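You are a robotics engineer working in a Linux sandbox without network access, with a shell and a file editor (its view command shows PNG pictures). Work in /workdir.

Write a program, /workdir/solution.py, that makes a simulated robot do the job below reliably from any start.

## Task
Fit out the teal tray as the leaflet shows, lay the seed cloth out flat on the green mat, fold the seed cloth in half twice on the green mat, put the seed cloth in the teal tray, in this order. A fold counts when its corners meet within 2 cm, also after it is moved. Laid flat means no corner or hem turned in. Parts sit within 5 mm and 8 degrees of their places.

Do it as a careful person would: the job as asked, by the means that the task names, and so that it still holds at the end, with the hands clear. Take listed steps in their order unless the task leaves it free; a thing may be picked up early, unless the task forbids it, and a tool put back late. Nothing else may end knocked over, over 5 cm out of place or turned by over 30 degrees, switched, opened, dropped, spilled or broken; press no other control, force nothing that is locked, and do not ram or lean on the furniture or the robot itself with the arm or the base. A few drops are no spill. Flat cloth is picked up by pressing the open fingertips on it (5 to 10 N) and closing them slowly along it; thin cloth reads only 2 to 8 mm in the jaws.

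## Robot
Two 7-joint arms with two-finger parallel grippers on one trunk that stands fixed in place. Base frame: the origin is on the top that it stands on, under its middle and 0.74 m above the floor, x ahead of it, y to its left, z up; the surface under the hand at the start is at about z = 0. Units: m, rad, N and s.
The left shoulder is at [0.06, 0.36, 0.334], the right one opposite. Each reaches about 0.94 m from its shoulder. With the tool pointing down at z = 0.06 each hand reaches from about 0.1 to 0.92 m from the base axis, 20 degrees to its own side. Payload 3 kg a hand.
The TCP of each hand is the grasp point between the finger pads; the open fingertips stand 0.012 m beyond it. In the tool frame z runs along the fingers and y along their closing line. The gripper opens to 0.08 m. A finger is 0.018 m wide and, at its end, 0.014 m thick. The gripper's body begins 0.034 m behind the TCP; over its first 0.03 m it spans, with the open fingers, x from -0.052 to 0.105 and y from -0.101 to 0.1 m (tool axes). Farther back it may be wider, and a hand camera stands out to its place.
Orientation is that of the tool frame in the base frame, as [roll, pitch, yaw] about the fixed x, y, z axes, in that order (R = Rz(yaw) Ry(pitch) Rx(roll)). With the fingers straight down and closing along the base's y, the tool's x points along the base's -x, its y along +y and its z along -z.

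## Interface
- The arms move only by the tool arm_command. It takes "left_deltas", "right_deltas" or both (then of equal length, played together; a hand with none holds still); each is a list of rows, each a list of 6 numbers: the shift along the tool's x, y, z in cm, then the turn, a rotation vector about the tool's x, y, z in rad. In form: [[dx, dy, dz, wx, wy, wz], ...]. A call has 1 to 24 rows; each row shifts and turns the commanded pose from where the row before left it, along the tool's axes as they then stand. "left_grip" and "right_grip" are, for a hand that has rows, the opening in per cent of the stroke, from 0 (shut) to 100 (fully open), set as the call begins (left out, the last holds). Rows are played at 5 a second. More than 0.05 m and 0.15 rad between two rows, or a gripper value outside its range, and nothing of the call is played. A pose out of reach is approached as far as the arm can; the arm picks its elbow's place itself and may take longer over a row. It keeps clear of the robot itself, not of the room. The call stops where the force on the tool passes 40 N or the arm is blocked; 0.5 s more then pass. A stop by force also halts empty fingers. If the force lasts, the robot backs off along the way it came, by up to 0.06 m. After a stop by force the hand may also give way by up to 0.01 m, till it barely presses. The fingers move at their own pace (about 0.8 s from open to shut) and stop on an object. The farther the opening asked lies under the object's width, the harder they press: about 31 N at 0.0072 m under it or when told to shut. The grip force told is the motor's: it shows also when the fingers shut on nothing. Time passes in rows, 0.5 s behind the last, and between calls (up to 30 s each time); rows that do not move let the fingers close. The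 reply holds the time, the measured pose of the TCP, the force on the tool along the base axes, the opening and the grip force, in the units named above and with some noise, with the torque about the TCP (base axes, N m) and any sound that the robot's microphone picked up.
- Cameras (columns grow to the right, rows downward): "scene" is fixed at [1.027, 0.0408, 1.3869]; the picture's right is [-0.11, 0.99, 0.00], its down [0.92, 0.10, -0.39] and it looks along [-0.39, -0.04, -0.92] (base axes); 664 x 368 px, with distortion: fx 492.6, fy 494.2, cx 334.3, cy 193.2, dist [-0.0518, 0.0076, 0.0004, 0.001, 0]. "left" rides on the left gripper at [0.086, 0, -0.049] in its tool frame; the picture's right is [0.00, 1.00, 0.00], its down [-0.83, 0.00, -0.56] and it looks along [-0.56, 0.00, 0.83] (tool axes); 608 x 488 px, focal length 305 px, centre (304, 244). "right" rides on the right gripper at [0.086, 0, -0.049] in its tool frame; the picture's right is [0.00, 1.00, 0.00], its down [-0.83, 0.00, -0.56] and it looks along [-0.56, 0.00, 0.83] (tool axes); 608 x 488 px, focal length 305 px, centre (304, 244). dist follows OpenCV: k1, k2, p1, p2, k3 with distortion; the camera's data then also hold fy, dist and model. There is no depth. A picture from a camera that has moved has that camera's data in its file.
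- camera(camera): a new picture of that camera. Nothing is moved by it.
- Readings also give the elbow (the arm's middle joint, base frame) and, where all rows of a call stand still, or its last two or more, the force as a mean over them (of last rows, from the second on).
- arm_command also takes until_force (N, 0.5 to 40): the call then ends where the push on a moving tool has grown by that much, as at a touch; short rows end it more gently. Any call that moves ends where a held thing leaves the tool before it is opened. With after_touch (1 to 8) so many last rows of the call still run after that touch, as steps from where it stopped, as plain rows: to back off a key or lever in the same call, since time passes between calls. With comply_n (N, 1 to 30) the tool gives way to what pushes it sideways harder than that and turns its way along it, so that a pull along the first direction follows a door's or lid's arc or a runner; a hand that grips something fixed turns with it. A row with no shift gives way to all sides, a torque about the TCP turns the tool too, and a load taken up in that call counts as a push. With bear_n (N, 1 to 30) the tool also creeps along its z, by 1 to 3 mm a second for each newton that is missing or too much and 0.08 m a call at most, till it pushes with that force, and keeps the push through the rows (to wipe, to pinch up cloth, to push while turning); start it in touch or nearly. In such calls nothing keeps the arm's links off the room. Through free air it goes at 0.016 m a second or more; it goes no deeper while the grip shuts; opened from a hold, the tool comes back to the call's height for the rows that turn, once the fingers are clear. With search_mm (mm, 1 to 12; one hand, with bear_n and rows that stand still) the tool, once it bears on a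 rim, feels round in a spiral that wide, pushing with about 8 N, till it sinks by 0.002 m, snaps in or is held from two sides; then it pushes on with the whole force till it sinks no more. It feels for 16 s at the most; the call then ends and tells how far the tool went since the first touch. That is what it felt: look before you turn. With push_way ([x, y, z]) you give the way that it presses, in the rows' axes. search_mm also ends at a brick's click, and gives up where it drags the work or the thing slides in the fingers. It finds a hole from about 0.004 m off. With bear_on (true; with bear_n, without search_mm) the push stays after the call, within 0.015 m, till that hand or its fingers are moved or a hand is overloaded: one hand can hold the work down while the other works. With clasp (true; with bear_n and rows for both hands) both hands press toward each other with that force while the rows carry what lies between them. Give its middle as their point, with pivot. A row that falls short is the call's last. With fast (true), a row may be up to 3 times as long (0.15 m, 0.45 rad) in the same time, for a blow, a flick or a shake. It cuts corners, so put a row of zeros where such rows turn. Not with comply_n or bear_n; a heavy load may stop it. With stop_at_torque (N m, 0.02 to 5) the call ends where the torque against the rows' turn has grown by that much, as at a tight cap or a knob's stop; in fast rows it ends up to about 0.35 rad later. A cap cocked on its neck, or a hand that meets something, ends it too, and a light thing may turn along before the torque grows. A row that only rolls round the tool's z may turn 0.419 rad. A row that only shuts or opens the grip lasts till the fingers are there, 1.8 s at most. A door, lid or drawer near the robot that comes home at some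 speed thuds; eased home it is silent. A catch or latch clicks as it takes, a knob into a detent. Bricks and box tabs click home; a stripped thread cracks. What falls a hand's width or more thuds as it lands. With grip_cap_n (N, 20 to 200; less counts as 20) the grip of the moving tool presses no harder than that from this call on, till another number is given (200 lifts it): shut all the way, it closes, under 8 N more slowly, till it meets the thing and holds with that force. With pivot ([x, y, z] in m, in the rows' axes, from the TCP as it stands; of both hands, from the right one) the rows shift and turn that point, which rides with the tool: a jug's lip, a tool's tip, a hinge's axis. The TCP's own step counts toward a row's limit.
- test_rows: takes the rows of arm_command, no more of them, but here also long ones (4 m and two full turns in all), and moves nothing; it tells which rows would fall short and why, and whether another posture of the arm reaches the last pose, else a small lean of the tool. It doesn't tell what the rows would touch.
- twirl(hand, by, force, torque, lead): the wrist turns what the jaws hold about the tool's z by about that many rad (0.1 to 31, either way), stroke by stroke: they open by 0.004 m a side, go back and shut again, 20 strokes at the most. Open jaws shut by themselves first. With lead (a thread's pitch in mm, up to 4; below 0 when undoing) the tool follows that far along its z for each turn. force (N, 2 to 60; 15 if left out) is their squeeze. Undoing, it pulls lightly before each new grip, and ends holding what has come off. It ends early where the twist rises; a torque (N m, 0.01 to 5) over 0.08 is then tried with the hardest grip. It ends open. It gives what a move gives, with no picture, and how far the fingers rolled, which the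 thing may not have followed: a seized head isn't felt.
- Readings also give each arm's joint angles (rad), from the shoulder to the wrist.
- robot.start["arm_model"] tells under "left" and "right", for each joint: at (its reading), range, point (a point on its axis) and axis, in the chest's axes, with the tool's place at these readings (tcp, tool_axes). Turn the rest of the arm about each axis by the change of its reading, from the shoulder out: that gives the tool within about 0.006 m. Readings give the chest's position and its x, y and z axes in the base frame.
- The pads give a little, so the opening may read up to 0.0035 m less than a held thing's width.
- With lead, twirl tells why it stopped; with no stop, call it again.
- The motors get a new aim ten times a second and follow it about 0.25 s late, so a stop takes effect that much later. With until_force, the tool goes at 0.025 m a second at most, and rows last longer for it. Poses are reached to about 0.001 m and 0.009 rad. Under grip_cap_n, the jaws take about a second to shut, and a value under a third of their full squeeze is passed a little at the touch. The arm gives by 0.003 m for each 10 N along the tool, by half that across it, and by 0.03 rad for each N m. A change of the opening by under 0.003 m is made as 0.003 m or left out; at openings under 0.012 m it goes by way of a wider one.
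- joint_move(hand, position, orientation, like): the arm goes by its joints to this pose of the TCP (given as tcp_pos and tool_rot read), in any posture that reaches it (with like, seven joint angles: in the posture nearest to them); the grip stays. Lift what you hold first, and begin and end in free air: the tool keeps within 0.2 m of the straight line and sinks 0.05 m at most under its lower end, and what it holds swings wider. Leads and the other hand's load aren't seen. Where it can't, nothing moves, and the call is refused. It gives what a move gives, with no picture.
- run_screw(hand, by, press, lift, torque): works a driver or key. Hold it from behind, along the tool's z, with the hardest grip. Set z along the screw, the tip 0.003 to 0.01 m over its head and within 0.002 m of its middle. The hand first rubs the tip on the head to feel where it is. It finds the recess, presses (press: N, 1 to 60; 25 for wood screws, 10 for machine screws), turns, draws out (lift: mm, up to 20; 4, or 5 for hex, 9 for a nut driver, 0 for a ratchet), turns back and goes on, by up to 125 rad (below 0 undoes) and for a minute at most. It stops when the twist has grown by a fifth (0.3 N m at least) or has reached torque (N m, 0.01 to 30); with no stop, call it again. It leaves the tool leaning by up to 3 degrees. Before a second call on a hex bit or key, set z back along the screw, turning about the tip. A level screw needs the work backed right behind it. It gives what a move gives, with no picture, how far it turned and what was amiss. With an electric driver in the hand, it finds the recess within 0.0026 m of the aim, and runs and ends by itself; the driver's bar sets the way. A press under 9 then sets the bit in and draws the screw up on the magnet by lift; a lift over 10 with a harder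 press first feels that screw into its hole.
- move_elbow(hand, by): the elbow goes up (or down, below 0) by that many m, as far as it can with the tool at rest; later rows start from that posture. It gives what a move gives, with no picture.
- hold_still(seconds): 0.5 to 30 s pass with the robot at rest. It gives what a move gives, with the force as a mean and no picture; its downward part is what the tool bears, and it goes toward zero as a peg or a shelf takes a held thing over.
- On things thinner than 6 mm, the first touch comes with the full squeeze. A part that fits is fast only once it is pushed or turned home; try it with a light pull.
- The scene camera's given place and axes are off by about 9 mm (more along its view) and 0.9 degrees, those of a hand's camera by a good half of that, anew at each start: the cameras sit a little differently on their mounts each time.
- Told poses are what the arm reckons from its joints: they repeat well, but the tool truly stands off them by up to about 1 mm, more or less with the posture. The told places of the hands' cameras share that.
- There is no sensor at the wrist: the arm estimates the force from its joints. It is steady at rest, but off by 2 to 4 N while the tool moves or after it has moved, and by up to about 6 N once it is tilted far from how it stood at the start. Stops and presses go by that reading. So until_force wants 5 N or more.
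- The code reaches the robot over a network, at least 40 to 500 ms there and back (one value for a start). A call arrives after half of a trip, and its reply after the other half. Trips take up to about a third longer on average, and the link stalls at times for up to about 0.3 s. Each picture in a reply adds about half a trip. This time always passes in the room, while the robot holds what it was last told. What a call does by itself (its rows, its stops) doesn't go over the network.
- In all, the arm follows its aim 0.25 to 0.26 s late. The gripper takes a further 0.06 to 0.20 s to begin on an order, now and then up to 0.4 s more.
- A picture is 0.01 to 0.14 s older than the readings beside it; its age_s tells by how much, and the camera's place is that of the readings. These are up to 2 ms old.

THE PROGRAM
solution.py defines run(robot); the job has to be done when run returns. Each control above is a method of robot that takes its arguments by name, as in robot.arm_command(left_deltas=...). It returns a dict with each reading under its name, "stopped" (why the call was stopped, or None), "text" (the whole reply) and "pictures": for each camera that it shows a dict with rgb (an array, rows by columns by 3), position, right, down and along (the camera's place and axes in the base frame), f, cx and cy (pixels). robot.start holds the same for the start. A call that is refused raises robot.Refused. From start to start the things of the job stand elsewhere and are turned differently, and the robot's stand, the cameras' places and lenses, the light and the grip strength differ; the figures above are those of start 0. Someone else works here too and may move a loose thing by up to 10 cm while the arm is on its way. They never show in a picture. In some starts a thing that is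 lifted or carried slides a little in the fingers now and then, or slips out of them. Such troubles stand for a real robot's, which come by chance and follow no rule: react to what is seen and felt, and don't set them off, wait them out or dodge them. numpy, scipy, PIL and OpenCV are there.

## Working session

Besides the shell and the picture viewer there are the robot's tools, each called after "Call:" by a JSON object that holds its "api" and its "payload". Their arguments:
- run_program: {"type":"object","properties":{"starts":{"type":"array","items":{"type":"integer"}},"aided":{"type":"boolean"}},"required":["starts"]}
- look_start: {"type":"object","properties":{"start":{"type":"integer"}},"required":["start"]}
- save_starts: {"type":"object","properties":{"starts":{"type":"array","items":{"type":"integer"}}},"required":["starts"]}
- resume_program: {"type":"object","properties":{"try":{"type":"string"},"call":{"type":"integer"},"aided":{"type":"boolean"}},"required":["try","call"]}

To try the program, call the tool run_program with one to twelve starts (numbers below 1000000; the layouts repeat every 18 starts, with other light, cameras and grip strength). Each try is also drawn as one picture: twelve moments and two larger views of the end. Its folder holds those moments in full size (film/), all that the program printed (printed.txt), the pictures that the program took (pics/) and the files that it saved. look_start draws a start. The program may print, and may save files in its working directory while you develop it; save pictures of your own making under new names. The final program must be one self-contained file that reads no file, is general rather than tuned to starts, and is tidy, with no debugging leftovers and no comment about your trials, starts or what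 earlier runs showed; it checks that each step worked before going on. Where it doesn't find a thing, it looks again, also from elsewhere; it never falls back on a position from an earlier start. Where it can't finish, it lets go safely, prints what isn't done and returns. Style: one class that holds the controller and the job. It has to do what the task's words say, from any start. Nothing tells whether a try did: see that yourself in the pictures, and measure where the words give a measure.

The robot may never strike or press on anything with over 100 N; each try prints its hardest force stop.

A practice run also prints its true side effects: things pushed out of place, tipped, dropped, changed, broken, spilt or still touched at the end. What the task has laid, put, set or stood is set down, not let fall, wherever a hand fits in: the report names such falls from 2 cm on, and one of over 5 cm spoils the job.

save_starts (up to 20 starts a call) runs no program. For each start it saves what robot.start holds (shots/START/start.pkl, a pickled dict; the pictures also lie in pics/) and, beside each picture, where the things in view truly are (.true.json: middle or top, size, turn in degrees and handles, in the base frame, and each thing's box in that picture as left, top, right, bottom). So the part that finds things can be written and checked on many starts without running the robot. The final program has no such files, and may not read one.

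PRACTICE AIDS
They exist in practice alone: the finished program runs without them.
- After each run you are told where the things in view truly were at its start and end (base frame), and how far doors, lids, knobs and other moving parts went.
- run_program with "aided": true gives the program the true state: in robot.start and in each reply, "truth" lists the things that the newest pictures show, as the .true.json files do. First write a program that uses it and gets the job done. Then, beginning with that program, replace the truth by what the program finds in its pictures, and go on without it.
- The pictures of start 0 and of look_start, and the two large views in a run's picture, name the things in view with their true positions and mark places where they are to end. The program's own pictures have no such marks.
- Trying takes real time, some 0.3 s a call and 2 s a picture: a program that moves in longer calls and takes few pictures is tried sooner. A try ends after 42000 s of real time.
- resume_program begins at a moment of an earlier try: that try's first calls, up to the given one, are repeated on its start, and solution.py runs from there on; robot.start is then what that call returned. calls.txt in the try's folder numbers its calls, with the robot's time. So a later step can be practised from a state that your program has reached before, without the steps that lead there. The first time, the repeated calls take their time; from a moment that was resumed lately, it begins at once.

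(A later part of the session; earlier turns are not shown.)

```bash
cd /workdir && cat src/g_cloth.py src/h_job.py
```

```text
    # ------------------------------------------------------------ handling the cloth

    def watch_pose(self, hand):
        return camera_pose(self.mat[:2] + [0.0, 0.2 * SIDE[hand]], 0.41, -SIDE[hand] * np.pi / 2, -0.05)

    def rest_pose(self, hand):
        return pose(self.mat[:2] + [-0.05, 0.38 * SIDE[hand]], 0.3, -SIDE[hand] * np.pi / 2)

    def apart(self, hand, p=None):
        """A pose above a low one, and to the hand's own side of it: the way on which two hands pass each other."""
        p = self.aim[hand] if p is None else p
        return pose(p[:2] + [0.0, 0.1 * SIDE[hand]], 0.22, *p[3:]) if p[2] < 0.2 else p

    def see_cloth(self):
        self.move({hand: [self.apart(hand), self.watch_pose(hand)] for hand in HANDS}, opening=STROKE)
        views = [self.look(hand) for hand in HANDS]
        self.unwind()
        self.leaflet = locate_leaflet(views, self.mat) or self.leaflet
        edge = cloth_outline(views, self.mat, self.leaflet)
        if edge is None:
            raise Trouble("the cloth was not found")
        return edge

    def can_press(self, hand, p, opening):
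        on_table = np.abs(p[1] - self.mat[1]) < 0.2 and p[0] < self.mat[0] + 0.2
        return (on_table and in_reach(hand, p) and np.linalg.norm(p[:2] - shoulder(hand)) > STIFF_RANGE
                and self.room_at(p, opening) > 0.003)

    def can_pinch(self, grips):
        """Whether both hands can make their pinches at once."""
        gap = min(gap_between(*(shifted(grips[hand].pose, k * grips[hand].follow) for hand in HANDS)) for k in (0, 1))
        return gap > 0.015 and all(self.can_press(hand, grip.pose, grip.opening) for hand, grip in grips.items())

    def grips_at(self, hand, edge, tip):
        """The ways in which a hand can pinch a tip of the cloth, each with a cost."""
        grips = []
        for sign in (1, -1):
            near, hem, far = edge[(tip.index + sign * np.array([4, 10, 22])) % len(edge)]
            inward = sign * left_of(unit(far - near))
            width = chord(edge, hem, inward)
            for yaw in heading(far - near) + np.pi * np.arange(-2, 3):
                grips.append((0.0, hem_grip(hem, inward, yaw) if width > 0.03 else
                              plain_grip(hem + inward * width / 2, yaw, 0.046)))
        for yaw in heading(tip.inward) + np.pi * np.arange(-2, 3):
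            grips.append((0.5 * (tip.angle > 75), plain_grip(tip.point + 0.022 * tip.inward, yaw, 0.046)))
        return [(cost + sum(0.6 for p in self.misses if np.linalg.norm((p - grip.pose)[:4] * [1, 1, 0, 0.03]) < 0.012), grip)
                for cost, grip in grips if self.can_press(hand, grip.pose, grip.opening)]

    def press(self, poses, force, **openings):
        """Bring the fingertips down from just above their poses until they press on the cloth."""
        self.move(poses, step=0.013, **openings)
        self.stay(poses, 6, bear_n=force)
        LOG('pressed', self)

    def pinch(self, grips, force=8, least=0.0008):
        """Press the open fingertips on the cloth, close them along it and lift a little; returns whether they hold enough."""
        idle = {hand: [self.rest_pose(hand)] * 3 for hand in HANDS if hand not in grips}
        openings = {hand + "_grip": 100 * grip.opening / STROKE for hand, grip in grips.items()}
        self.move({**idle, **{hand: [self.apart(hand, grip.pose), raised(grip.pose, 0.12), raised(grip.pose, 0.025)]
                              for hand, grip in grips.items()}}, **openings)
        self.press({hand: grip.pose for hand, grip in grips.items()}, force)
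        self.move({hand: shifted(self.aim[hand], grip.follow) for hand, grip in grips.items()},
                  step=0.0112, rest=2, opening=0.0, bear_n=force)
        LOG('pinch', self)
        self.move({hand: raised(self.aim[hand], 0.015) for hand in grips}, opening=0.0, rest=1)
        LOG('lifted', self)
        missed = [grip.pose for hand, grip in grips.items() if self.width(hand) < least]
        if missed:
            self.misses += missed
            self.let_go(grips)
        return not missed

    def let_go(self, hands, lift=0.1):
        self.stay(hands, 1, opening=0.03)
        self.move({hand: raised(self.aim[hand], lift) for hand in hands}, rest=1)

    def sweep(self, hem, outward):
        """Smooth a hem out to a point: one finger pins the cloth while the opening jaws slide the other over it."""
        options = [(abs(yaw - self.aim[hand][3]) + 8 * np.linalg.norm(hem - self.aim[hand][:2]), hand, stroke_to(hem, outward, yaw))
                   for hand in HANDS for yaw in heading(outward) + np.pi * np.arange(-2.5, 3)]
        options = [(cost, hand, stroke) for cost, hand, stroke in options if all(self.can_press(hand, *stage) for stage in stroke)]
        if not options:
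            NOTE('   no sweep', hem, outward)
            return
        _, hand, stroke = min(options, key=lambda option: option[0])
        start = stroke[0][0]
        self.rise([OTHER[hand]])
        self.move({OTHER[hand]: self.rest_pose(OTHER[hand])})
        self.move({hand: [pose(self.aim[hand], max(self.aim[hand][2], 0.12), *self.aim[hand][3:]), raised(start, 0.1), raised(start, 0.035)]}, opening=0.0)
        self.press({hand: raised(start, 0.009)}, 6)
        for p, opening in stroke[1:]:
            self.move({hand: pose(p, self.aim[hand][2], *p[3:])}, step=0.0135, rest=1, opening=opening, bear_n=6)
        LOG('swept', self, [hand])
        self.move({hand: raised(self.aim[hand], 0.04)}, rest=1)

    # ------------------------------------------------------------ laying the cloth flat

    def choose_tip(self, edge):
        """The grip for one hand on the tip that sticks out most."""
        options = [(cost - 12 * np.linalg.norm(tip.point - edge.mean(0)) - 4 * tip.point[0] + 0.01 * tip.angle
                    + 0.4 * (way(grip.pose[3]) @ tip.inward < 0) + 0.1 * abs(grip.pose[3] + SIDE[hand] * 2.3)
                    - 6 * SIDE[hand] * self.mat[1], hand, grip)
                   for tip in cloth_tips(edge) for hand in HANDS for cost, grip in self.grips_at(hand, edge, tip)]
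        if not options:
            raise Trouble("no part of the cloth can be reached")
        _, hand, grip = min(options, key=lambda option: option[0])
        return {hand: grip}

    def choose_pair(self, edge, held):
        """The grips for both hands on the most promising two tips, or None."""
        pairs = [(pair_worth(edge, a, b, held), a, b) for a, b in combinations(cloth_tips(edge), 2)]
        best, choice = 0.25, None
        for worth, a, b in sorted(pairs, key=lambda pair: -pair[0]):
            for on_left, on_right in ((a, b), (b, a)) if worth > best else ():
                swing = wrap(np.pi / 2 - heading(on_left.point - on_right.point))
                for (cost_l, left), (cost_r, right) in product(self.grips_at("left", edge, on_left),
                                                               self.grips_at("right", edge, on_right)):
                    askew = abs(left.pose[3] + swing + np.pi / 2) + abs(right.pose[3] + swing - np.pi / 2)
                    score = worth - 0.3 * (cost_l + cost_r) - 0.07 * askew - 0.03 * abs(swing)
                    if score > best and abs(swing) < 2.0 and self.can_pinch({"left": left, "right": right}):
                        best, choice = score, {"left": left, "right": right}
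        return choice

    def whole_hem(self, shape):
        """The grips for both hands near the ends of a straight hem of full length, or None."""
        options = []
        for k, order, insets in product(range(4), (1, -1), product((0.02, 0.035, 0.05, 0.065), repeat=2)):
            along, length = unit(shape.sides[k]), shape.lengths[k]
            swing = wrap(np.pi / 2 - heading(order * along))
            askew = np.abs(unit(shape.sides[[k - 1, (k + 1) % 4]]) @ along).sum()
            if abs(length - CLOTH) < 0.018 and shape.dents[k][0] < 0.02 and askew < 0.45 and abs(swing) < 2.0:
                grips = {hand: hem_grip(shape.corners[k] + (length / 2 + order * SIDE[hand] * (length / 2 - inset)) * along,
                                        left_of(along), -swing - SIDE[hand] * np.pi / 2) for hand, inset in zip(HANDS, insets)}
                options.append((askew + 0.2 * abs(swing) + 5 * sum(insets), grips))
        return next((grips for _, grips in sorted(options, key=lambda option: option[0]) if self.can_pinch(grips)), None)

    def trail(self, hand):
        """Let the cloth hang from one hand, and trail it across the mat; returns where it was let go."""
        side, mat = SIDE[hand], self.mat[:2]
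        yaw = -side * 2.6
        self.move({OTHER[hand]: self.rest_pose(OTHER[hand])})
        start, end = mat + [0.18, 0.16 * side], mat + [-0.08, -0.15 * side]
        self.carry({hand: [raised(self.aim[hand], 0.04), pose(mat, 0.3, yaw), leaning(start, 0.43, yaw, 0.25)]}, rest=3)
        self.carry({hand: [pose(end + 0.15 * (start - end), 0.05, yaw), pose(end, 0.028, -side * np.pi)]}, step=0.03)
        self.let_go([hand])
        return [end]

    def spread(self):
        """Let the cloth hang taut between both hands, and draw it on to the mat; returns where it was let go.

        It is drawn in over the table's edge, which keeps the trailing hem from tucking under.
        """
        left, right = self.aim["left"], self.aim["right"]
        middle, span = (left[:2] + right[:2]) / 2, np.linalg.norm(left[:2] - right[:2])
        start = heading(left - right)
        swing = wrap(np.pi / 2 - start)
        askew = {hand: np.clip(self.aim[hand][3] + swing + SIDE[hand] * np.pi / 2, -1.5, 1.5) for hand in HANDS}

        def line(ahead, z, width, share, lean=0.0):
            return {hand: leaning(self.mat[:2] + [ahead, SIDE[hand] * width / 2], z,
                                  share * askew[hand] - SIDE[hand] * np.pi / 2, lean) for hand in HANDS}

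        share = next((k for k in (1.0, 0.7, 0.4) if gap_between(*line(0.0, 0.4, span, k).values()) > 0.03), 0.0)
        top = line(0.03, 0.38, span, share)
        self.carry({hand: [pose(middle + k * (self.mat[:2] + [0.03, 0.0] - middle) + SIDE[hand] * span / 2 * way(start + k * swing),
                                0.03 + 0.35 * k ** 0.7, self.aim[hand][3] + k * (top[hand][3] - self.aim[hand][3]))
                           for k in (0.03, 0.25, 0.5, 0.75, 1.0)] for hand in HANDS})
        LOG('up', self)
        self.carry(line(0.03, 0.38, 1.4 * CLOTH, share), step=0.01, until_force=5)
        LOG('stretched', self)
        span = min(self.aim["left"][1] - self.aim["right"][1] - 0.005, CLOTH + 0.015)
        ends = product(np.arange(-0.105 if span < CLOTH else -0.045, -0.04, 0.005), (0.0, -0.15, -0.3))
        end, lean = next(((ahead, lean) for ahead, lean in ends
                          if min(map(self.room_at, line(ahead, 0.018, span, share, lean).values())) > 0.008), (-0.04, 0.0))
        self.carry(line(0.25, 0.34, span, share, 0.35), step=0.025, rest=2)
        self.carry({hand: [line(ahead, z, span, share, tilt)[hand]
                           for ahead, z, tilt in ((0.25, 0.24, 0.35), (0.2, 0.17, 0.35), (end + 0.06, 0.045, 0.0))]
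                    for hand in HANDS}, step=0.025)
        self.carry(line(end, 0.018, span, share, lean), step=0.015)
        LOG('laid', self)
        held = [self.aim[hand][:2] for hand in HANDS]
        self.let_go(HANDS, 0.13)
        return held

    def smooth(self, edge):
        """Sweep out the rolled hems and corners of an open cloth, as long as that helps; returns its outline after that."""
        tried, areas = [], []
        for _ in range(SWEEPS):
            shape = shape_of(edge)
            areas.append(shape.area)
            flaws = [(hem, outward) for hem, outward in flaws_of(shape)
                     if not any(np.linalg.norm(hem - old) < 0.06 and outward @ old_way > 0.9 for old, old_way in tried)]
            if not flaws or not is_open(shape) or lies_flat(shape) or (len(areas) > 4 and areas[-1] < areas[-5] + 0.01):
                break
            SHOW(self, edge, {'left': stroke_to(*flaws[0], heading(flaws[0][1]) + np.pi / 2)[-1][0]}, 'sweep')
            tried.append(flaws[0])
            self.sweep(*flaws[0])
            edge = self.see_cloth()
        return edge

    def lay_flat(self):
        """Open the cloth out pass by pass; returns its outline once it lies flat."""
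        held, areas = [], []
        for _ in range(PASSES):
            edge = self.smooth(self.see_cloth())
            shape = shape_of(edge)
            if lies_flat(shape):
                SHOW(self, edge, {}, 'FLAT')
                return edge
            areas.append(shape.area)
            stuck = len(areas) > 7 or (len(areas) > 3 and max(areas[-4:]) < min(0.65, areas[-4] + 0.05))
            grips = self.whole_hem(shape) if shape.area > 0.7 and not stuck and not self.misses else None
            grips = grips or (self.choose_pair(edge, held) if shape.area > 0.19 and not stuck else None)
            grips = grips or self.choose_tip(edge)
            SHOW(self, edge, {h: g.pose for h, g in grips.items()})
            if not self.pinch(grips):
                continue
            self.misses = []
            try:
                held = self.spread() if len(grips) == 2 else self.trail(*grips)
            except Slip:
                LOG('slip', self)
                held = self.recover_cloth()
            if len(held) < 2:
                areas = []
        raise Trouble("the cloth would not lie flat")

    def recover_cloth(self):
        """After a slip, trail the cloth out with a hand that still holds it."""
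        holding = sorted((hand for hand in HANDS if self.holds(hand) and self.width(hand) < 0.02), key=self.width)
        if holding:
            self.stay([hand for hand in HANDS if hand != holding[0]], 1, opening=STROKE)
            try:
                return self.trail(holding[0])
            except Slip:
                pass
        self.let_go(HANDS)
        return []

    # ------------------------------------------------------------ folding the cloth

    def fold_once(self, edge):
        """Lift the cloth by both ends of its middle line till the halves hang together, and draw it on to the mat.

        Returns whether the hands got hold of it.
        """
        corners = four_corners(edge)
        left, right = (hem_of(corners, SIDE[hand] * np.pi / 2).middle for hand in HANDS)
        middle, line = (left + right) / 2, heading(left - right)
        reach = (edge[np.abs(cross(way(line), edge - middle)) < 0.015] - middle) @ way(line)
        middle, span = middle + (reach.max() + reach.min()) / 2 * way(line), np.ptp(reach) - 0.04

        def through(*stops):
            return {hand: [leaning(self.mat[:2] + [ahead, SIDE[hand] * span / 2], z, -SIDE[hand] * np.pi / 2, lean)
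                           for ahead, z, lean in stops] for hand in HANDS}

        grips = {hand: plain_grip(middle + SIDE[hand] * span / 2 * way(line), line - np.pi * (hand == "left"), HEM_OPENING)
                 for hand in HANDS}
        SHOW(self, edge, {h: g.pose for h, g in grips.items()}, 'fold')
        if not self.can_pinch(grips):
            raise Trouble("the cloth lies out of reach for the first fold")
        if not self.pinch(grips):
            return False
        CN(self, 'pinched')
        self.carry({hand: raised(self.aim[hand], 0.06) for hand in HANDS}, step=0.015)
        self.carry(through((0.12, 0.2, 0.0), (0.25, 0.19, 0.3), (0.25, 0.11, 0.3)), step=0.02, rest=2)
        CN(self, 'up')
        self.carry(through((0.2, 0.075, 0.3), (0.02, 0.035, 0.0), (-0.035, 0.022, 0.0)), step=0.015)
        CN(self, 'laid')
        self.let_go(HANDS)
        return True

    def fold_again(self, edge):
        """Take the left end of the folded cloth by its middle, lay it on the right end and smooth it out.

        Returns whether the hand got hold of both layers.
        """
        hand = "left"
        corners = four_corners(edge)
        near = hem_of(corners, np.pi / 2)
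        half = np.linalg.norm(near.middle - hem_of(corners, -np.pi / 2).middle) / 2

        def over(hem, facing, inside, z):
            return pose(hem.middle - inside * way(facing) - FOLD_ASIDE * left_of(way(facing)), TIP + z, facing - np.pi / 2)

        start = over(near, near.facing, 0.0, 0.0)
        grip = hem_grip(start[:2], -way(near.facing), start[3], thickness=LAYER)
        SHOW(self, edge, {hand: grip.pose}, 'fold')
        if not self.can_press(hand, grip.pose, grip.opening):
            raise Trouble("the cloth lies out of reach for the second fold")
        if not self.pinch({hand: grip}, least=TWO_LAYERS):
            self.sweep(start[:2], way(near.facing))
            return False
        CN(self, 'pinched')
        flap = half - HEM_DEPTH
        self.carry({hand: [over(near, near.facing, half - (flap - 0.004) * np.cos(a), 0.85 * flap * np.sin(a) + 0.005)
                           for a in np.radians((30, 60, 90, 112, 135))]}, step=0.02, rest=1)
        outward = -way(near.facing)
        rest = cloth_outline([self.look(hand)], self.mat, self.leaflet, (self.aim[hand][:2] + 0.035 * outward, outward))
        if rest is None:
            raise Trouble("the cloth's other end was not seen")
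        far = hem_of(four_corners(rest), near.facing - np.pi)
        NOTE('   far', np.round(far.middle * 1000), round(far.facing, 3), round(far.length, 3), 'near', np.round(near.middle * 1000), round(near.facing, 3))
        CN(self, 'over', 0, False)
        self.carry({hand: [over(far, far.facing + np.pi, -HEM_DEPTH - short, z) for short, z in ((0.017, 0.04), (0.002, 0.008))]},
                   step=0.012, rest=1)
        LOG('laid', self); CN(self, 'laid')
        self.let_go([hand], 0.04)
        CN(self, 'open')
        for aside in (FOLD_ASIDE, 0.025 - far.length / 2, far.length / 2 - 0.022):
            self.sweep(far.middle + aside * left_of(way(far.facing)), way(far.facing))
            CN(self, 'swept')
        return True

    def fold(self, edge):
        """Fold the flat cloth twice; returns its outline."""
        for folds, make in ((1, self.fold_once), (2, self.fold_again)):
            for _ in range(GIVE_UP):
                made = make(edge)
                edge = self.see_cloth()
                CN(self, 'FOLDED' if made else 'MISSED', 0, False)
                if made:
                    break
            if not is_folded(edge, folds):
                SHOW(self, edge, {}, 'BAD')
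                raise Trouble("a fold did not come out square")
        SHOW(self, edge, {}, 'stack')
        CORNERVIEW(self, 'right', edge, 0.0)
        return edge

    # ------------------------------------------------------------ putting the cloth in the tray

    def stow(self):
        """Take the folded cloth by its spine, which faces the tray, and draw it in over the rim."""
        hand = "left"
        for _ in range(GIVE_UP):
            self.see_tray(hand)
            edge = self.see_cloth()
            spine = hem_of(four_corners(edge), np.pi / 2)
            outward = way(spine.facing)
            near = edge[np.abs(cross(outward, edge - spine.middle)) < 0.015] - spine.middle
            grip = hem_grip(spine.middle + (near @ outward).max() * outward, -outward, spine.facing - np.pi / 2,
                            SPINE_DEPTH, SPINE_OPENING, 0.0045)
            if self.can_press(hand, grip.pose, grip.opening) and self.pinch({hand: grip}, 10):
                break
        else:
            raise Trouble("the folded cloth could not be picked up")
        CN(self, 'spine')

        def in_tray(across, z):
            return beside(self.tray, (0.008, across), TIP + z)

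        start = shifted(raised(self.aim[hand], 0.03), 0.03 * outward)
        self.carry({hand: [start, in_tray(-0.16, 0.055)]}, step=0.015)
        CN(self, 'turned')
        self.carry({hand: [in_tray(-0.08, 0.055)]}, step=0.015, rest=1)
        self.tray_stayed(hand)
        self.carry({hand: [in_tray(-0.02, 0.048), in_tray(0.027, 0.027)]}, step=0.015)
        LOG('stowed', self); CN(self, 'stowed')
        self.move({hand: in_tray(0.057, 0.027)}, step=0.008, opening=SPINE_OPENING, rest=1)
        self.move({hand: raised(self.aim[hand], 0.14)})
        edge = self.see_cloth_in_tray()
        CN(self, 'END', 0, False); self._views = self._views[-1:] * 2; SHOW(self, edge, {}, 'end', 0.25)
        if edge is None or np.abs((edge - self.tray[:2]) @ turned(self.tray[3])[:2, :2]).max() > TRAY[0] / 2 - 0.008:
            raise Trouble("the cloth does not lie within the tray")
        NOTE('   in tray', is_folded(edge, 2))
        CORNERVIEW(self, 'left', edge, 0.016)

    def see_cloth_in_tray(self):
        """The outline of what lies of the cloth over the tray, or None."""
        self.move({"left": self.aim["left"]}, opening=STROKE)
        self.see_tray("left")
        self.travel("left", camera_pose(beside(self.tray, (0.0, 0.02), 0.0), 0.3, self.tray[3] - np.pi / 2, -0.3))
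        return outline_in_tray(self.look("left"), self.tray)

    def unfold(self):
        """Take the cloth by its top layer, wherever it lies, and trail it out on the mat."""
        if any(0.0008 < self.width(hand) < 0.02 for hand in HANDS) and self.recover_cloth():
            return
        for attempt in range(GIVE_UP):
            edge = self.see_cloth_in_tray()
            if edge is not None and area_of(edge) > 0.012:
                seat = min(SLOTS[1:3], key=lambda slot: abs(slot + 0.026 - cross(way(self.tray[3]), edge.mean(0) - self.tray[:2])))
                hand, place = "left", beside(self.tray, (0.04 - 0.02 * attempt, seat), 0.0)
                grip = plain_grip(place, self.tray[3] - np.pi / 2, HEM_OPENING)
                grip.pose[2] += TRAY_FLOOR + LATH[2] + 0.006
            else:
                edge = self.see_cloth()
                corner = edge[np.argmax(edge @ way(-np.pi / 4))]
                hand, place = "right", corner + (0.04 + 0.015 * attempt) * unit(edge.mean(0) - corner)
                grip = plain_grip(place, np.pi / 2, HEM_OPENING)
                if not self.can_press(hand, grip.pose, grip.opening):
                    return
            if self.pinch({hand: grip}):
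                self.move({hand: raised(self.aim[hand], 0.2)}, step=0.025)
                self.recover_cloth()
                return

    # ------------------------------------------------------------ the job

    def handle_cloth(self):
        """Lay the cloth flat, fold it and put it in the tray; what comes out badly is begun afresh."""
        for remaining in reversed(range(FRESH_STARTS)):
            self.done, self.misses = 1, []
            edge = self.lay_flat()
            try:
                self.done = 2
                self.fold(edge)
                self.done = 3
                self.stow()
                self.done = 4
                return
            except Trouble as trouble:
                NOTE('TROUBLE', trouble)
                if not remaining:
                    raise
                self.unfold()

    def withdraw(self):
        """Set down on the mat whatever a hand still holds, and take both hands clear."""
        for hand in HANDS:
            if self.holds(hand) and self.state[hand + "_grasp_force"] > 5 and self.mat is not None:
                place = pose(self.mat[:2] + [0.02, 0.08 * SIDE[hand]], 0.016, self.aim[hand][3])
                if all(self.aim[hand][2] > 0.04 for hand in HANDS):
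                    with suppress(Trouble):
                        self.travel(hand, raised(place, SAFE_HEIGHT))
                self.lower(hand, pose(self.aim[hand], place[2], *self.aim[hand][3:]), 0.1)
                self.release(hand, min(self.width(hand) + 0.03, STROKE))
        self.rise(HANDS)
        self.stay(HANDS, 2, opening=STROKE)

    def work(self):
        try:
            self.survey()
            self.fit_laths()
            self.fit_label()
            self.rise(HANDS)
            NOTE('PARTS DONE')
            self.handle_cloth()
        except (Trouble, self.robot.Refused) as trouble:
            print(f"Stopped, because {trouble}. Not done: {'; '.join(STEPS[self.done:])}.")
        self.withdraw()


def run(robot):
    SproutingTrayJob(robot).work()
```

```bash
cd /workdir && cat src/e_class.py src/f_parts.py
```

```text
# ---------------------------------------------------------------- room for the hands

def hand_points(p):
    """Points on the hand's body and camera at a pose."""
    local = [np.array(list(product(*(np.linspace(a, b, n) for a, b, n in zip(low, high, counts)))))
             for (low, high), counts in zip(HAND_BOXES, ((3, 9, 3), (7, 3, 3)))]
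    return p[:3] + np.vstack(local) @ tool_axes(p).T


def finger_points(p, opening):
    """Points on the ends of the two fingers at a pose."""
    spans = [sign * (opening / 2 + thick) for sign in (-1, 1) for thick in (0.0, 0.007, 0.014)]
    return p[:3] + np.array(list(product((-0.009, 0.0, 0.009), spans, (TIP,)))) @ tool_axes(p).T


def beyond_box(points, place, size):
    """Roughly how far points are beside an upright box."""
    return (np.abs((points[:, :2] - place[:2]) @ turned(place[3])[:2, :2]) - np.array(size[:2]) / 2).max(1)


def shoulder(hand):
    return np.array([0.06, 0.36 * SIDE[hand]])


def arm_of(hand, p):
    """From the shoulder to the wrist, as seen from above."""
    return p[:2] - 0.3 * tool_axes(p)[:2, 2] - shoulder(hand)


def in_reach(hand, p, margin=0.3):
    """Whether the wrist gets to a pose, and the last joint is in range there."""
    arm = arm_of(hand, p)
    twist = SIDE[hand] * (p[3] - heading(arm))
    return 0.27 < np.linalg.norm(arm) < REACH and -3.64 + margin < twist < 2.07 - margin


def gap_between(left, right):
    """Roughly the least room between the two hands and forearms."""
    hands, arms = [], []
    for hand, p in zip(HANDS, (left, right)):
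        hands.append(hand_points(p))
        wrist = p[:3] - 0.31 * tool_axes(p)[:, 2]
        back = shoulder(hand) - wrist[:2]
        rise = np.interp(np.linalg.norm(back), (0.35, 0.6, 0.8), (1.3, 0.6, 0.15))
        forearm = [wrist + at(unit(back) * d, rise * max(d - 0.09, 0.0)) for d in np.linspace(0, 0.33, 12)]
        arms.append(np.vstack([np.linspace(p[:3] - 0.13 * tool_axes(p)[:, 2], wrist, 7), forearm]))

    def least(a, b):
        return np.linalg.norm(a[:, None] - b, axis=-1).min()

    return min(least(*hands) - 0.005, least(*arms) - 0.115,
               least(hands[0], arms[1]) - 0.06, least(hands[1], arms[0]) - 0.06)


def hem_grip(hem, inward, yaw, depth=HEM_DEPTH, opening=HEM_OPENING, thickness=0.0):
    """A pinch across a hem: one fingertip stays on the cloth while the other scrapes the hem up to it."""
    roll = thickness / (opening + 0.014) * np.sign(cross(way(yaw), inward))
    return SimpleNamespace(pose=pose(hem + (depth - opening / 2) * inward, TIP + 0.01, yaw, 0.0, roll),
                           opening=opening, follow=opening / 2 * inward)


def plain_grip(point, yaw, opening, pitch=0.0):
    """A pinch that gathers the cloth from both sides."""
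    return SimpleNamespace(pose=pose(point, TIP + 0.01, yaw, pitch), opening=opening, follow=np.zeros(2))


def stroke_to(hem, outward, yaw):
    """The poses of a stroke out over a hem, each with its opening.

    The inner fingertip stays where it is, and the outer one glides a layer higher.
    """
    return [(pose(hem + (opening / 2 - SWEEP_DEPTH) * outward, TIP + 0.003, yaw, 0.0,
                  np.sign(cross(way(yaw), outward)) * 0.0026 / (max(opening, 0.016) + 0.014)), opening)
            for opening in np.linspace(0.0, STROKE, 4)]


class Trouble(Exception):
    """A step of the job did not work."""


class Slip(Trouble):
    """A hand lost what it held."""


class SproutingTrayJob:
    """The controller and the job."""

    def __init__(self, robot):
        self.robot = robot
        self.state = robot.start
        self.aim = {hand: np.zeros(6) for hand in HANDS}
        self.aim = {hand: self.measured(hand) for hand in HANDS}
        self.gains = {hand: np.ones(3, np.float32) for hand in HANDS}
        self.mounts = {hand: np.zeros(6) for hand in HANDS}
        self.mat = self.leaflet = self.tray = self.board = self.label = self.clearance = None
        self.laths = []
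        self.misses = []
        self.done = 0

    # ------------------------------------------------------------ motion

    def measured(self, hand):
        axes = Rotation.from_euler("xyz", self.state[hand + "_tool_rot"]).as_matrix()
        pitch, roll, yaw = Rotation.from_matrix(axes @ FLIP).as_euler("yxz")
        p = self.state[hand + "_tcp_pos"]
        return pose(p, p[2], self.aim[hand][3] + wrap(yaw - self.aim[hand][3]), -pitch, roll)

    def width(self, hand):
        return self.state[hand + "_gripper_width"]

    def force(self, hand):
        return np.array(self.state.get(hand + "_mean force", self.state[hand + "_force"]))

    def move(self, paths, step=0.045, opening=None, rest=0, **options):
        """Move hands together through their poses; returns why they were stopped, if they were."""
        paths = {hand: np.vstack([self.aim[hand], path]) for hand, path in paths.items()}
        poses = {hand: [path[0]] for hand, path in paths.items()}
        for leg in range(1, len(next(iter(paths.values())))):
            spans = [path[leg] - path[leg - 1] for path in paths.values()]
            count = max(max(np.linalg.norm(s[:3]) / step, np.hypot(s[3], np.hypot(s[4], s[5])) / 0.125) for s in spans)
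            for hand, path in paths.items():
                poses[hand] += list(np.linspace(path[leg - 1], path[leg], max(1, int(np.ceil(count))) + 1)[1:])
        rows = {hand: [self.row(a, b) for a, b in zip(line, line[1:])] + [[0.0] * 6] * rest
                for hand, line in poses.items()}
        if opening is not None:
            options.update({hand + "_grip": float(np.clip(100 * opening / STROKE, 0, 100)) for hand in paths})
        for first in range(0, len(next(iter(rows.values()))), 24):
            self.state = self.robot.arm_command(**{hand + "_deltas": line[first:first + 24]
                                                   for hand, line in rows.items()}, **options)
            for hand, line in poses.items():
                self.aim[hand] = line[min(first + 24, len(line) - 1)]
                reached = self.measured(hand)
                off = np.linalg.norm((reached - self.aim[hand])[:3])
                if self.state["stopped"] or "bear_n" in options or off > (0.002 if rest and not any(rows[hand][:first + 24][-1]) else 0.008):
                    self.aim[hand] = reached
            if self.state["stopped"]:
                break
        return self.state["stopped"]

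    @staticmethod
    def row(start, end):
        axes = tool_axes(start)
        turn = Rotation.from_matrix(axes.T @ tool_axes(end)).as_rotvec()
        return [float(v) for v in (*(100 * (end - start)[:3] @ axes), *turn)]

    def holds(self, hand):
        return self.width(hand) > 0.0008

    def carry(self, paths, **options):
        """Move hands that hold something, and go no further if they lose it or are stopped."""
        stopped = self.move(paths, **options)
        if not all(self.holds(hand) for hand in paths):
            raise Slip("what was held slipped from the fingers")
        if stopped and "until_force" not in options:
            raise Trouble(stopped)

    def stay(self, hands, rows=1, **options):
        return self.move({hand: self.aim[hand] for hand in hands}, rest=rows - 1, **options)

    def unwind(self):
        """Bring raised arms that have wound themselves round at the shoulder back to their plain posture."""
        for hand, p in self.aim.items():
            if abs(self.state[hand + "_joint angles"][2]) > 0.55 and p[2] > 0.16:
                out = SIDE[hand] * heading(arm_of(hand, p))
                try:
                    self.state = self.robot.joint_move(
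                        hand=hand, position=p[:3].tolist(), like=[-out, 0.0, 0.0, 2.2, 0.0, 1.0, SIDE[hand] * p[3] - out],
                        orientation=Rotation.from_matrix(tool_axes(p)).as_euler("xyz").tolist())
                except self.robot.Refused:
                    continue

    def look(self, hand):
        return self.corrected(make_view(self.robot.camera(camera=hand)["pictures"][hand], hand, self.width(hand)))

    def corrected(self, view):
        view.rgb = np.where(view.rgb.min(-1, keepdims=True) > 250, view.rgb, view.rgb * self.gains[view.hand])
        return remounted(view, self.mounts[view.hand])

    def boxes(self, skip=None):
        """The rigid things on the table, as places and sizes of boxes that stand on it."""
        boxes = [(lath, (*LATH[:2], lath_ends(lath)[:, 2].max() + LATH[2] / 2)) for lath in self.laths if lath is not skip]
        if self.board is not None:
            boxes += [(self.board, BOARD)] + [(beside(self.board, (x, 0.0), 0.0), (0.008, BOARD[1], 0.016)) for x in RIBS]
        if self.tray is not None:
            boxes += [(self.tray, (*TRAY[:2], TRAY_FLOOR)), (beside(self.tray, POCKET, 0.0), (0.014, 0.026, 0.034))]
            for sign in (-1, 1):
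                boxes += [(beside(self.tray, (0.113 * sign, 0.0), 0.0), (0.004, *TRAY[1:])),
                          (beside(self.tray, (0.0, 0.113 * sign), 0.0), (TRAY[0], 0.004, TRAY[2]))]
        if self.label is not None and self.label is not skip:
            boxes.append((self.label, (0.01, PLATE[1], self.label[2] + PLATE[2] / 2)))
        return boxes

    def room_at(self, p, opening=None, skip=None):
        """The least room between a hand and the rigid things; its fingers count if an opening is given."""
        points = hand_points(p) if opening is None else np.vstack([hand_points(p), finger_points(p, opening)])
        rooms = [points[:, 1].min() - (self.mat[1] - 0.65)]
        if self.leaflet is not None:
            ahead = points[:, :2] @ self.leaflet.normal - self.leaflet.depth + 0.48 * points[:, 2]
            aside = np.abs(points[:, 1] - self.mat[1]) - 0.28
            rooms.append(np.max([0.9 * ahead, aside, points[:, 2] - 0.27], 0).min())
        rooms += [np.maximum(beyond_box(points, place, size), points[:, 2] - size[2]).min() for place, size in self.boxes(skip)]
        return min(rooms)

    # ------------------------------------------------------------ finding the way about

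    def survey(self):
        """Find the mat, and calibrate both cameras on its edges."""
        self.move({hand: camera_pose((0.44, 0.24 * SIDE[hand]), 0.40, 0.0, -0.3) for hand in HANDS}, opening=STROKE)
        views = [self.look(hand) for hand in HANDS]
        mat = locate_mat(views)
        if mat is None:
            raise Trouble("the green mat was not found")
        for ahead, aside, z, yaw in ((0.0, 0.26, 0.27, 1.57), (0.15, 0.2, 0.32, 2.6)):
            self.move({hand: camera_pose(mat[:2] + [ahead, aside * SIDE[hand]], z, -yaw * SIDE[hand], -0.1)
                       for hand in HANDS})
            views += [self.look(hand) for hand in HANDS]
        self.gains, self.mounts, self.mat, share = calibrate(views, mat)

        self.leaflet = locate_leaflet([self.corrected(view) for view in views[2:4]], self.mat)

    def table(self, pitch=0.004):
        return table_grid((0.16, self.mat[1] - 0.64), (self.mat[0] + 0.27, self.mat[1] + 0.56), pitch)

    def seat(self, slot):
        return beside(self.tray, (0.0, slot), TRAY_FLOOR + LATH[2] / 2)

    def look_round(self, wider=0.0):
        """Find the tray, the board, the laths and the free part of the mat, from three sides."""
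        self.rise(HANDS)
        views = []
        for x, aside, z, yaw, pitch in ((0.41, 0.38, 0.33, 0.4, -0.2), (0.5, 0.47, 0.33, 1.57, -0.15), (0.66, 0.25, 0.31, 2.8, -0.1)):
            self.move({hand: camera_pose((x, self.mat[1] + max(aside - wider, 0.25) * SIDE[hand]), z + wider / 2, -yaw * SIDE[hand], pitch)
                       for hand in HANDS}, opening=STROKE)
            views += [self.look(hand) for hand in HANDS]
            self.unwind()
        grid = self.table()
        allowed = np.ones(grid.shape[:2], np.float32)
        if self.leaflet is not None:
            allowed[(grid @ self.leaflet.normal < self.leaflet.depth) & (np.abs(grid[..., 1] - self.mat[1]) < 0.24)] = 0
        self.tray = locate_tray(views[0::2], grid)
        self.board = locate_board(views[1::2], grid[:-15])
        self.laths = locate_laths(views, grid, allowed, [] if self.tray is None else [self.seat(slot) for slot in SLOTS])
        green = np.any([sample(mat_mask(view.rgb).astype(np.float32), project(view, at(grid, 0.0))) > 0.5 for view in views], 0)
        taken = (covered(grid - self.mat[:2], self.mat[2], np.full(2, self.mat[3] - 0.02), 0.004) > 0.5) & ~green
        self.clearance = 0.004 * cv2.distanceTransform((~taken).astype(np.uint8), cv2.DIST_L2, 3)
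        PARTS(self)

    def see_tray(self, hand):
        """Find the tray afresh from above; returns the view."""
        for z in (0.27, 0.37, 0.3):
            self.travel(hand, camera_pose(beside(self.tray, (-0.06, 0.0), 0.0), z, self.tray[3], -0.25))
            view = self.look(hand)
            tray = locate_tray([view], self.table())
            if tray is not None:
                moved, self.tray = np.linalg.norm((tray - self.tray)[:2]), tray
                TRAYERR(self)
                if moved < 0.02:
                    return view
        raise Trouble("the tray was not found")

    def tray_stayed(self, hand):
        """Whether the tray is still where it was seen."""
        tray, share = fit_tray([self.look(hand)], self.tray)
        NOTE('   stayed', np.round((tray - self.tray)[[0, 1, 3]] * 1000, 1), round(share, 2))
        ahead, aside = (tray - self.tray)[:2] @ turned(self.tray[3])[:2, :2]
        return share > 0.3 and abs(ahead) < 0.01 and abs(aside) < 0.004

    # ------------------------------------------------------------ moving rigid things

    def rise(self, hands):
        low = {hand: raised(self.aim[hand], SAFE_HEIGHT - self.aim[hand][2]) for hand in hands
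               if self.aim[hand][2] < SAFE_HEIGHT - 0.03}
        if low:
            self.move(low, step=0.03)

    def travel(self, hand, goal):
        """Take one hand to a pose by a way that is clear of the table's things, and park the other."""
        other, start = OTHER[hand], self.aim[hand]
        holding = self.width(hand) < STROKE - 0.01 and self.state[hand + "_grasp_force"] > 5
        self.rise([other])
        parked = pose((0.5, self.mat[1] + SIDE[other] * 0.53 + 0.03), 0.38, -0.3 * SIDE[other])
        if np.linalg.norm(self.aim[other] - parked) > 0.02:
            self.move({other: parked})
        ends = [raised(p, max(SAFE_HEIGHT - p[2], 0.0)) for p in (start, goal)]
        path = [ends[0], *(shifted(p, (max(0.46 - p[0], 0.0), 0.0)) for p in ends), ends[1], goal]
        if np.linalg.norm((goal - start)[:2]) < 0.12 and min(start[2], goal[2]) > 0.1:
            path = [goal]
        path = [p for p, before in zip(path, [start] + path) if np.linalg.norm(p - before) > 1e-4] or [goal]
        (self.carry if holding else self.move)({hand: path}, step=0.035, rest=1)
        if np.linalg.norm(self.aim[hand] - goal) > 0.004:
            self.move({hand: raised(self.aim[hand], max(0.2 - self.aim[hand][2], 0.0))})
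< truncated lines 292-294 >
... np.linalg.norm(self.aim[hand] - goal) > 0.004:
            raise Trouble("the " + hand + " hand could not get to its place")

    def lower(self, hand, goal, clear):
        """Bring a hand down to a pose, feeling its way over the last stretch; returns by how much it fell short."""
        if self.aim[hand][2] > goal[2] + clear + 0.002 and self.move({hand: raised(goal, clear)}, step=0.02):
            return clear
        for _ in range(4):
            before = self.measured(hand)[2]
            self.move({hand: goal}, step=0.004, until_force=7)
            if self.measured(hand)[2] - goal[2] < 0.006 or before - self.measured(hand)[2] < 0.003:
                break
        LOG('lowered', self, [hand])
        return self.measured(hand)[2] - goal[2]

    def release(self, hand, opening):
        self.stay([hand], 1, opening=opening)
        self.move({hand: shifted(raised(self.aim[hand], 0.06), -0.06 * tool_axes(self.aim[hand])[:2, 2])}, step=0.02)

    # ------------------------------------------------------------ the laths

    def lath_grips(self, hand, lath, offsets):
        """The ways in which a hand can take a lath, the best first; an offset puts its middle ahead of the fingers."""
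        grips, boxes = [], self.boxes(lath)
        jaws = ((0.046, 0.0), (0.039, 0.0), (0.032, 0.0), (0.036, 0.005), (0.036, -0.005))
        for turns, offset, (opening, aside) in product(range(-2, 3), offsets, jaws):
            place = pose(lath, lath[2], lath[3] + turns * np.pi, lath[4] * (-1) ** turns)
            p = bringing(pose((offset, aside), 0.0, 0.0), place)
            if not in_reach(hand, p):
                continue
            tips = finger_points(p, opening)
            floor = max([0.001] + [size[2] for box, size in boxes if beyond_box(tips, box, size).min() < 0.0025])
            depth = min(p[2] - floor - 0.0015, 0.003)
            bite = depth + (0.006 if abs(lath[5]) < 0.25 else 0.003 if abs(lath[5]) < 1.0 else 0.009)
            p[2] += TIP - depth
            missed = sum(np.linalg.norm((miss - p)[:2]) < 0.012 for miss in self.misses)
            if self.room_at(p, skip=lath) > 0.008 and self.room_at(raised(p, 0.1), STROKE) > 0.008 and bite > -0.001:
                worth = 100 * bite + 10 * opening - 20 * abs(aside) - 2 * abs(offset) - 0.05 * abs(p[3] + SIDE[hand] * 0.9) - 0.4 * missed
                grips.append(SimpleNamespace(pose=p, opening=opening, bite=bite, worth=worth,
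                                             held=pose((offset, 0.0), depth - TIP, 0.0)))
        return sorted(grips, key=lambda grip: -grip.worth)

    def seating_grips(self, lath):
        """The grips with which the left hand can put a lath straight into the tray."""
        grips = self.lath_grips("left", lath, (0.04,)) if abs(lath[5]) < 0.3 and abs(lath[4]) < 0.04 else []
        return [grip for grip in grips if grip.bite > 0.007 and np.linalg.norm(grip.pose[:2] - shoulder("left")) < 0.75]

    def take_lath(self, hand, lath, grip):
        """Take a lath, after a last look at it from just above."""
        self.move({hand: self.aim[hand]}, opening=STROKE)
        self.travel(hand, raised(grip.pose, 0.1))
        view = self.look(hand)
        now, share = fit_lath([view], [yellowness(view)], lath, [0.01, 0.01, FIXED, 0.05, FIXED, FIXED], (16, 8, 4, 2))
        NOTE('   hover', hand, np.round((now - lath)[[0, 1, 3]] * 1000, 1), round(share, 2), 'bite %.1f open %.0f s %.0f' % (grip.bite * 1000, grip.opening * 1000, grip.held[0] * 1000))
        if share < 0.25 or np.linalg.norm((now - lath)[:2]) > 0.025:
            raise Trouble("the lath is no longer where it was seen")
        goal = shifted(grip.pose, now - lath) + [0, 0, 0, now[3] - lath[3], 0, 0]
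        goal[:2] += (turned(now[3] - lath[3]) - np.eye(3))[:2, :2] @ (grip.pose - lath)[:2]
        self.stay([hand], 1, opening=grip.opening)
        short = self.lower(hand, goal, 0.025)
        if short < grip.bite - 0.0015:
            self.stay([hand], 1, opening=0.0)
            LOG('shut', self, [hand])
            self.move({hand: raised(self.aim[hand], 0.008)}, step=0.004)
            if 0.008 < self.width(hand) < 0.029:
                self.laths = [other for other in self.laths if other is not lath]
                self.carry({hand: raised(self.aim[hand], 0.06)}, step=0.02)
                LOG('lifted', self, [hand])
                return grip.held - [0, 0, max(short, 0.0), 0, 0, 0]
        self.misses.append(grip.pose)
        self.release(hand, grip.opening)
        raise Trouble("a lath could not be taken")

    def free_place(self, hand, held):
        """Where on the mat a hand can lay its lath for the left hand."""
        places = np.array([pose(self.mat[:2] + [x, y], LATH[2] / 2, yaw)
                           for x, y, yaw in product(*[np.arange(-0.165, 0.17, 0.015)] * 2, np.pi / 4 * np.arange(-4, 5))])
        along, across = (places[:, None, :2] + np.linspace(-0.109, 0.109, 9)[:, None] * way(places[:, 3] + turn).T[:, None]
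                         for turn in (0.0, np.pi / 2))
        own, hands = (sample(self.clearance, (spots - self.table()[0, 0])[..., ::-1] / 0.004, 1.0) for spots in (along, across))
        worth = (np.minimum(own.min(1), 0.07) + 0.01 * np.minimum(hands / 0.02, 1).sum(1)
                 - 0.003 * np.abs(places[:, 3] - self.aim[hand][3]) - 0.1 * np.abs(places[:, 1] - self.mat[1] - 0.08))
        for k in np.argsort(-worth):
            if (own[k].min() < 0.02 or np.abs(along[k] - self.mat[:2]).max() > self.mat[3] / 2 - 0.03
                    or any(beyond_box(along[k], box, size).min() < 0.05 for box, size in self.boxes())):
                continue
            p = bringing(held, places[k])
            if in_reach(hand, p) and self.room_at(p) > 0.003 and self.seating_grips(places[k]):
                return places[k]
        raise Trouble("there is no room on the mat for a lath")

    def lay_lath(self, hand, held):
        """Lay a held lath flat on the mat; returns its place. One that is held on edge is then tipped over."""
        place = self.free_place(hand, held)
        goal = bringing(held, place)
        NOTE('   stage', np.round(place, 3), np.round(goal, 3))
        if self.width(hand) > 0.017:
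            self.travel(hand, raised(goal, 0.1))
            self.lower(hand, raised(goal, -0.002), 0.018)
        else:
            side = left_of(way(goal[3])) * np.sign(cross(way(goal[3]), self.mat[:2] - goal[:2]) or 1.0)
            goal = shifted(goal, -0.018 * side)
            self.travel(hand, raised(goal, 0.1))
            self.lower(hand, raised(goal, 0.004), 0.018)
            self.stay([hand], 1, opening=0.05)
            start = pose(goal, TIP + 0.018, goal[3])
            self.move({hand: [start, shifted(start, 0.036 * side)]}, step=0.006, rest=1)
        self.release(hand, 0.05)
        return place

    def lath_in_hand(self, hand, held):
        """How a lath lies in a hand, seen against the mat, or None if its end is out of sight."""
        self.carry({hand: shifted(self.aim[hand], -0.2 * left_of(way(self.tray[3])))}, rest=1)
        view = seen_from_hand(self.look(hand), self.measured(hand))
        image = yellowness(view)
        points = np.linspace([-0.095, 0, 0], [-0.03, 0, 0], 131) + [0, 0, held[2]]
        yellow = sample(image, project(view, points)[None])[0] > 0.3
        if yellow[:12].any() or not yellow.any():
            return None
        guess = held + [points[yellow.argmax(), 0] + LATH[0] / 2 - held[0], 0, 0, 0, 0, 0]
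        now, share = fit_lath([view], [image], guess, [0.01, 0.001, 0.002, FIXED, 0.05, FIXED], (24, 10, 5, 3), LATH - [0.001, 0.0013, 0.001])
        NOTE('   in hand', np.round(now * 1000, 1), round(share, 2), round(held[2] * 1000, 1))
        return now * [1, 0, 1, 0, 1, 0] if share > 0.4 else None

    def seat_lath(self, held, slot):
        """Lower the left hand's lath into a slot."""
        hand = "left"
        for _ in range(3):
            self.see_tray(hand)
            now = self.lath_in_hand(hand, held)
            if now is None:
                break
            goal = bringing(now, self.seat(slot))
            self.carry({hand: [raised(goal, 0.12), raised(goal, 0.07)]}, step=0.03, rest=1)
            if self.tray_stayed(hand):
                short = self.lower(hand, raised(goal, -0.003), 0.04) - 0.003
                NOTE('   short %.1f' % (short * 1000))
                if short < 0.005 and self.holds(hand):
                    self.release(hand, 0.031)
                    return
            self.carry({hand: raised(self.aim[hand], 0.05)}, step=0.02)
        self.lay_lath(hand, held)

    def bring_lath(self, loose, slot):
        """Bring the handiest of the loose laths into a slot, by way of the mat if need be."""
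        direct = [(grip.worth, lath, grip) for lath in loose for grip in self.seating_grips(lath)[:1]]
        if not direct:
            options = [(grip.worth - 2 * np.linalg.norm(lath[:2] - self.mat[:2]) - np.linalg.norm(lath[:2] - shoulder(hand)), hand, lath, grip)
                       for lath in loose for hand in HANDS for grip in self.lath_grips(hand, lath, np.arange(-0.09, 0.091, 0.015))[:1]]
            if not options:
                raise Trouble("no loose lath can be reached")
            _, hand, lath, grip = max(options, key=lambda option: option[0])
            lath = self.lay_lath(hand, self.take_lath(hand, lath, grip))
            direct = [(0.0, lath, self.seating_grips(lath)[0])]
        _, lath, grip = max(direct, key=lambda option: option[0])
        held = self.take_lath("left", lath, grip)
        if self.width("left") > 0.019:
            self.seat_lath(held, slot)
        else:
            self.lay_lath("left", held)

    def fit_laths(self):
        """Fill the tray's four slots."""
        failures = 0
        for _ in range(ROUNDS):
            self.look_round(0.07 * (failures % 3))
            try:
                if self.tray is None:
                    raise Trouble("the tray was not found")
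                self.label = None if self.board is None else beside(self.board, HOLDER, BOARD[2] + PLATE_HEIGHT)
                slots = [slot_of(lath, self.tray) for lath in self.laths]
                empty = [slot for slot in SLOTS if slot not in slots]
                if not empty:
                    return
                self.bring_lath([lath for lath, slot in zip(self.laths, slots) if slot is None], empty[0])
                failures = 0
            except Trouble as trouble:
                NOTE('TROUBLE', trouble)
                failures += 1
                if failures > GIVE_UP: raise
        raise Trouble("the laths are not all in their slots")

    # ------------------------------------------------------------ the label

    def see_label(self, hand, label, lean, height):
        """Look from above at a label that should stand at a place; returns where it stands, or None."""
        self.travel(hand, raised(pose(label, label[2], label[3], lean), height))
        place, share = fit_label(self.look(hand), label, [0.006, 0.006, FIXED, 0.05, FIXED, FIXED], 0.034)
        NOTE('   label', np.round(place * 1000, 1), round(share, 2), [(t['centre'], t['yaw'], t['tilt']) for t in TRUE(self, 'white seed label')])
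        return place if share > 0.5 else None

    def take_label(self, hand, lean):
        """Take the label by the edges of its plate; returns its place in the hand."""
        self.move({hand: self.aim[hand]}, opening=STROKE)
        for height in (0.09, 0.05):
            place = self.see_label(hand, self.label, lean, height)
            if place is None:
                raise Trouble("the label was not found")
            self.label = place
        held = pose((0.0, 0.0), -0.004, 0.0, lean)
        if self.lower(hand, bringing(held, place), 0.03) < 0.005:
            self.stay([hand], 1, opening=0.0)
            LOG('shut', self, [hand])
            if abs(self.width(hand) - PLATE[1]) < 0.006:
                self.label = None
                self.carry({hand: raised(self.aim[hand], 0.035)}, step=0.008)
                return held
        self.release(hand, STROKE)
        raise Trouble("the label could not be taken")

    def seat_label(self, hand, held):
        """Lower a held label into the tray's pocket."""
        for _ in range(5):
            self.see_tray(hand)
            seat = beside(self.tray, POCKET, POCKET_FLOOR + PLATE_HEIGHT)
            self.carry({hand: [raised(bringing(held, seat), z) for z in (0.09, 0.042)]}, step=0.025, rest=1)
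            view = self.look(hand)
            now, share = fit_label(seen_from_hand(view, self.measured(hand)), held, [0.002, 0.001, 0.002, 0.05, 0.1, 0.02], 0.0)
            pocket = locate_pocket(view, self.tray)
            NOTE('   in hand', np.round(now * 1000, 1).tolist(), round(share, 2), None if pocket is None else np.round((pocket - seat[:2]) * 1000, 1))
            held = now if share > 0.5 else held
            if pocket is not None:
                seat[:2] = pocket
                goal = bringing(held, seat)
                self.carry({hand: raised(goal, 0.032)}, step=0.005, rest=1)
                if self.lower(hand, raised(goal, -0.005), 0.04) > 0.012:
                    self.stay([hand], 3, bear_n=12, search_mm=4, push_way=(-UP @ tool_axes(goal)).tolist())
                    LOG('searched', self, [hand])
                    self.lower(hand, pose(self.aim[hand], goal[2] - 0.005, *goal[3:]), 0.04)
                NOTE('   short %.1f' % ((self.measured(hand)[2] - goal[2]) * 1000))
                if abs(self.measured(hand)[2] - goal[2]) < 0.0042 and self.holds(hand):
                    self.release(hand, 0.07)
                    self.label = seat
                    return
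            self.carry({hand: raised(self.aim[hand], 0.04)}, step=0.01)
        raise Trouble("the label would not go into the pocket")

    def fit_label(self):
        """Move the label from its holder on the board to the tray's pocket."""
        for attempt in range(GIVE_UP):
            if attempt:
                self.look_round(0.07 * (attempt % 3))
            if self.tray is None or self.board is None:
                continue
            self.label = beside(self.board, HOLDER, BOARD[2] + PLATE_HEIGHT)
            pocket = beside(self.tray, POCKET, 0.0)
            _, hand, lean = min((max(abs(np.linalg.norm(arm_of(hand, pose(p, 0.0, p[3], lean))) - 0.54) for p in (pocket, self.label))
                                 + 0.1 * abs(lean), hand, lean) for hand in HANDS for lean in (-0.2, -0.1, 0.0, 0.1, 0.2))
            NOTE('   label by', hand, lean)
            try:
                held = self.take_label(hand, lean)
            except Trouble as trouble:
                NOTE('TROUBLE', trouble)
                continue
            self.seat_label(hand, held)
            if any(self.see_label(hand, self.label, lean, height) is not None for height in (0.08, 0.05)):
                return
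        raise Trouble("the label is not in the tray's pocket")
```

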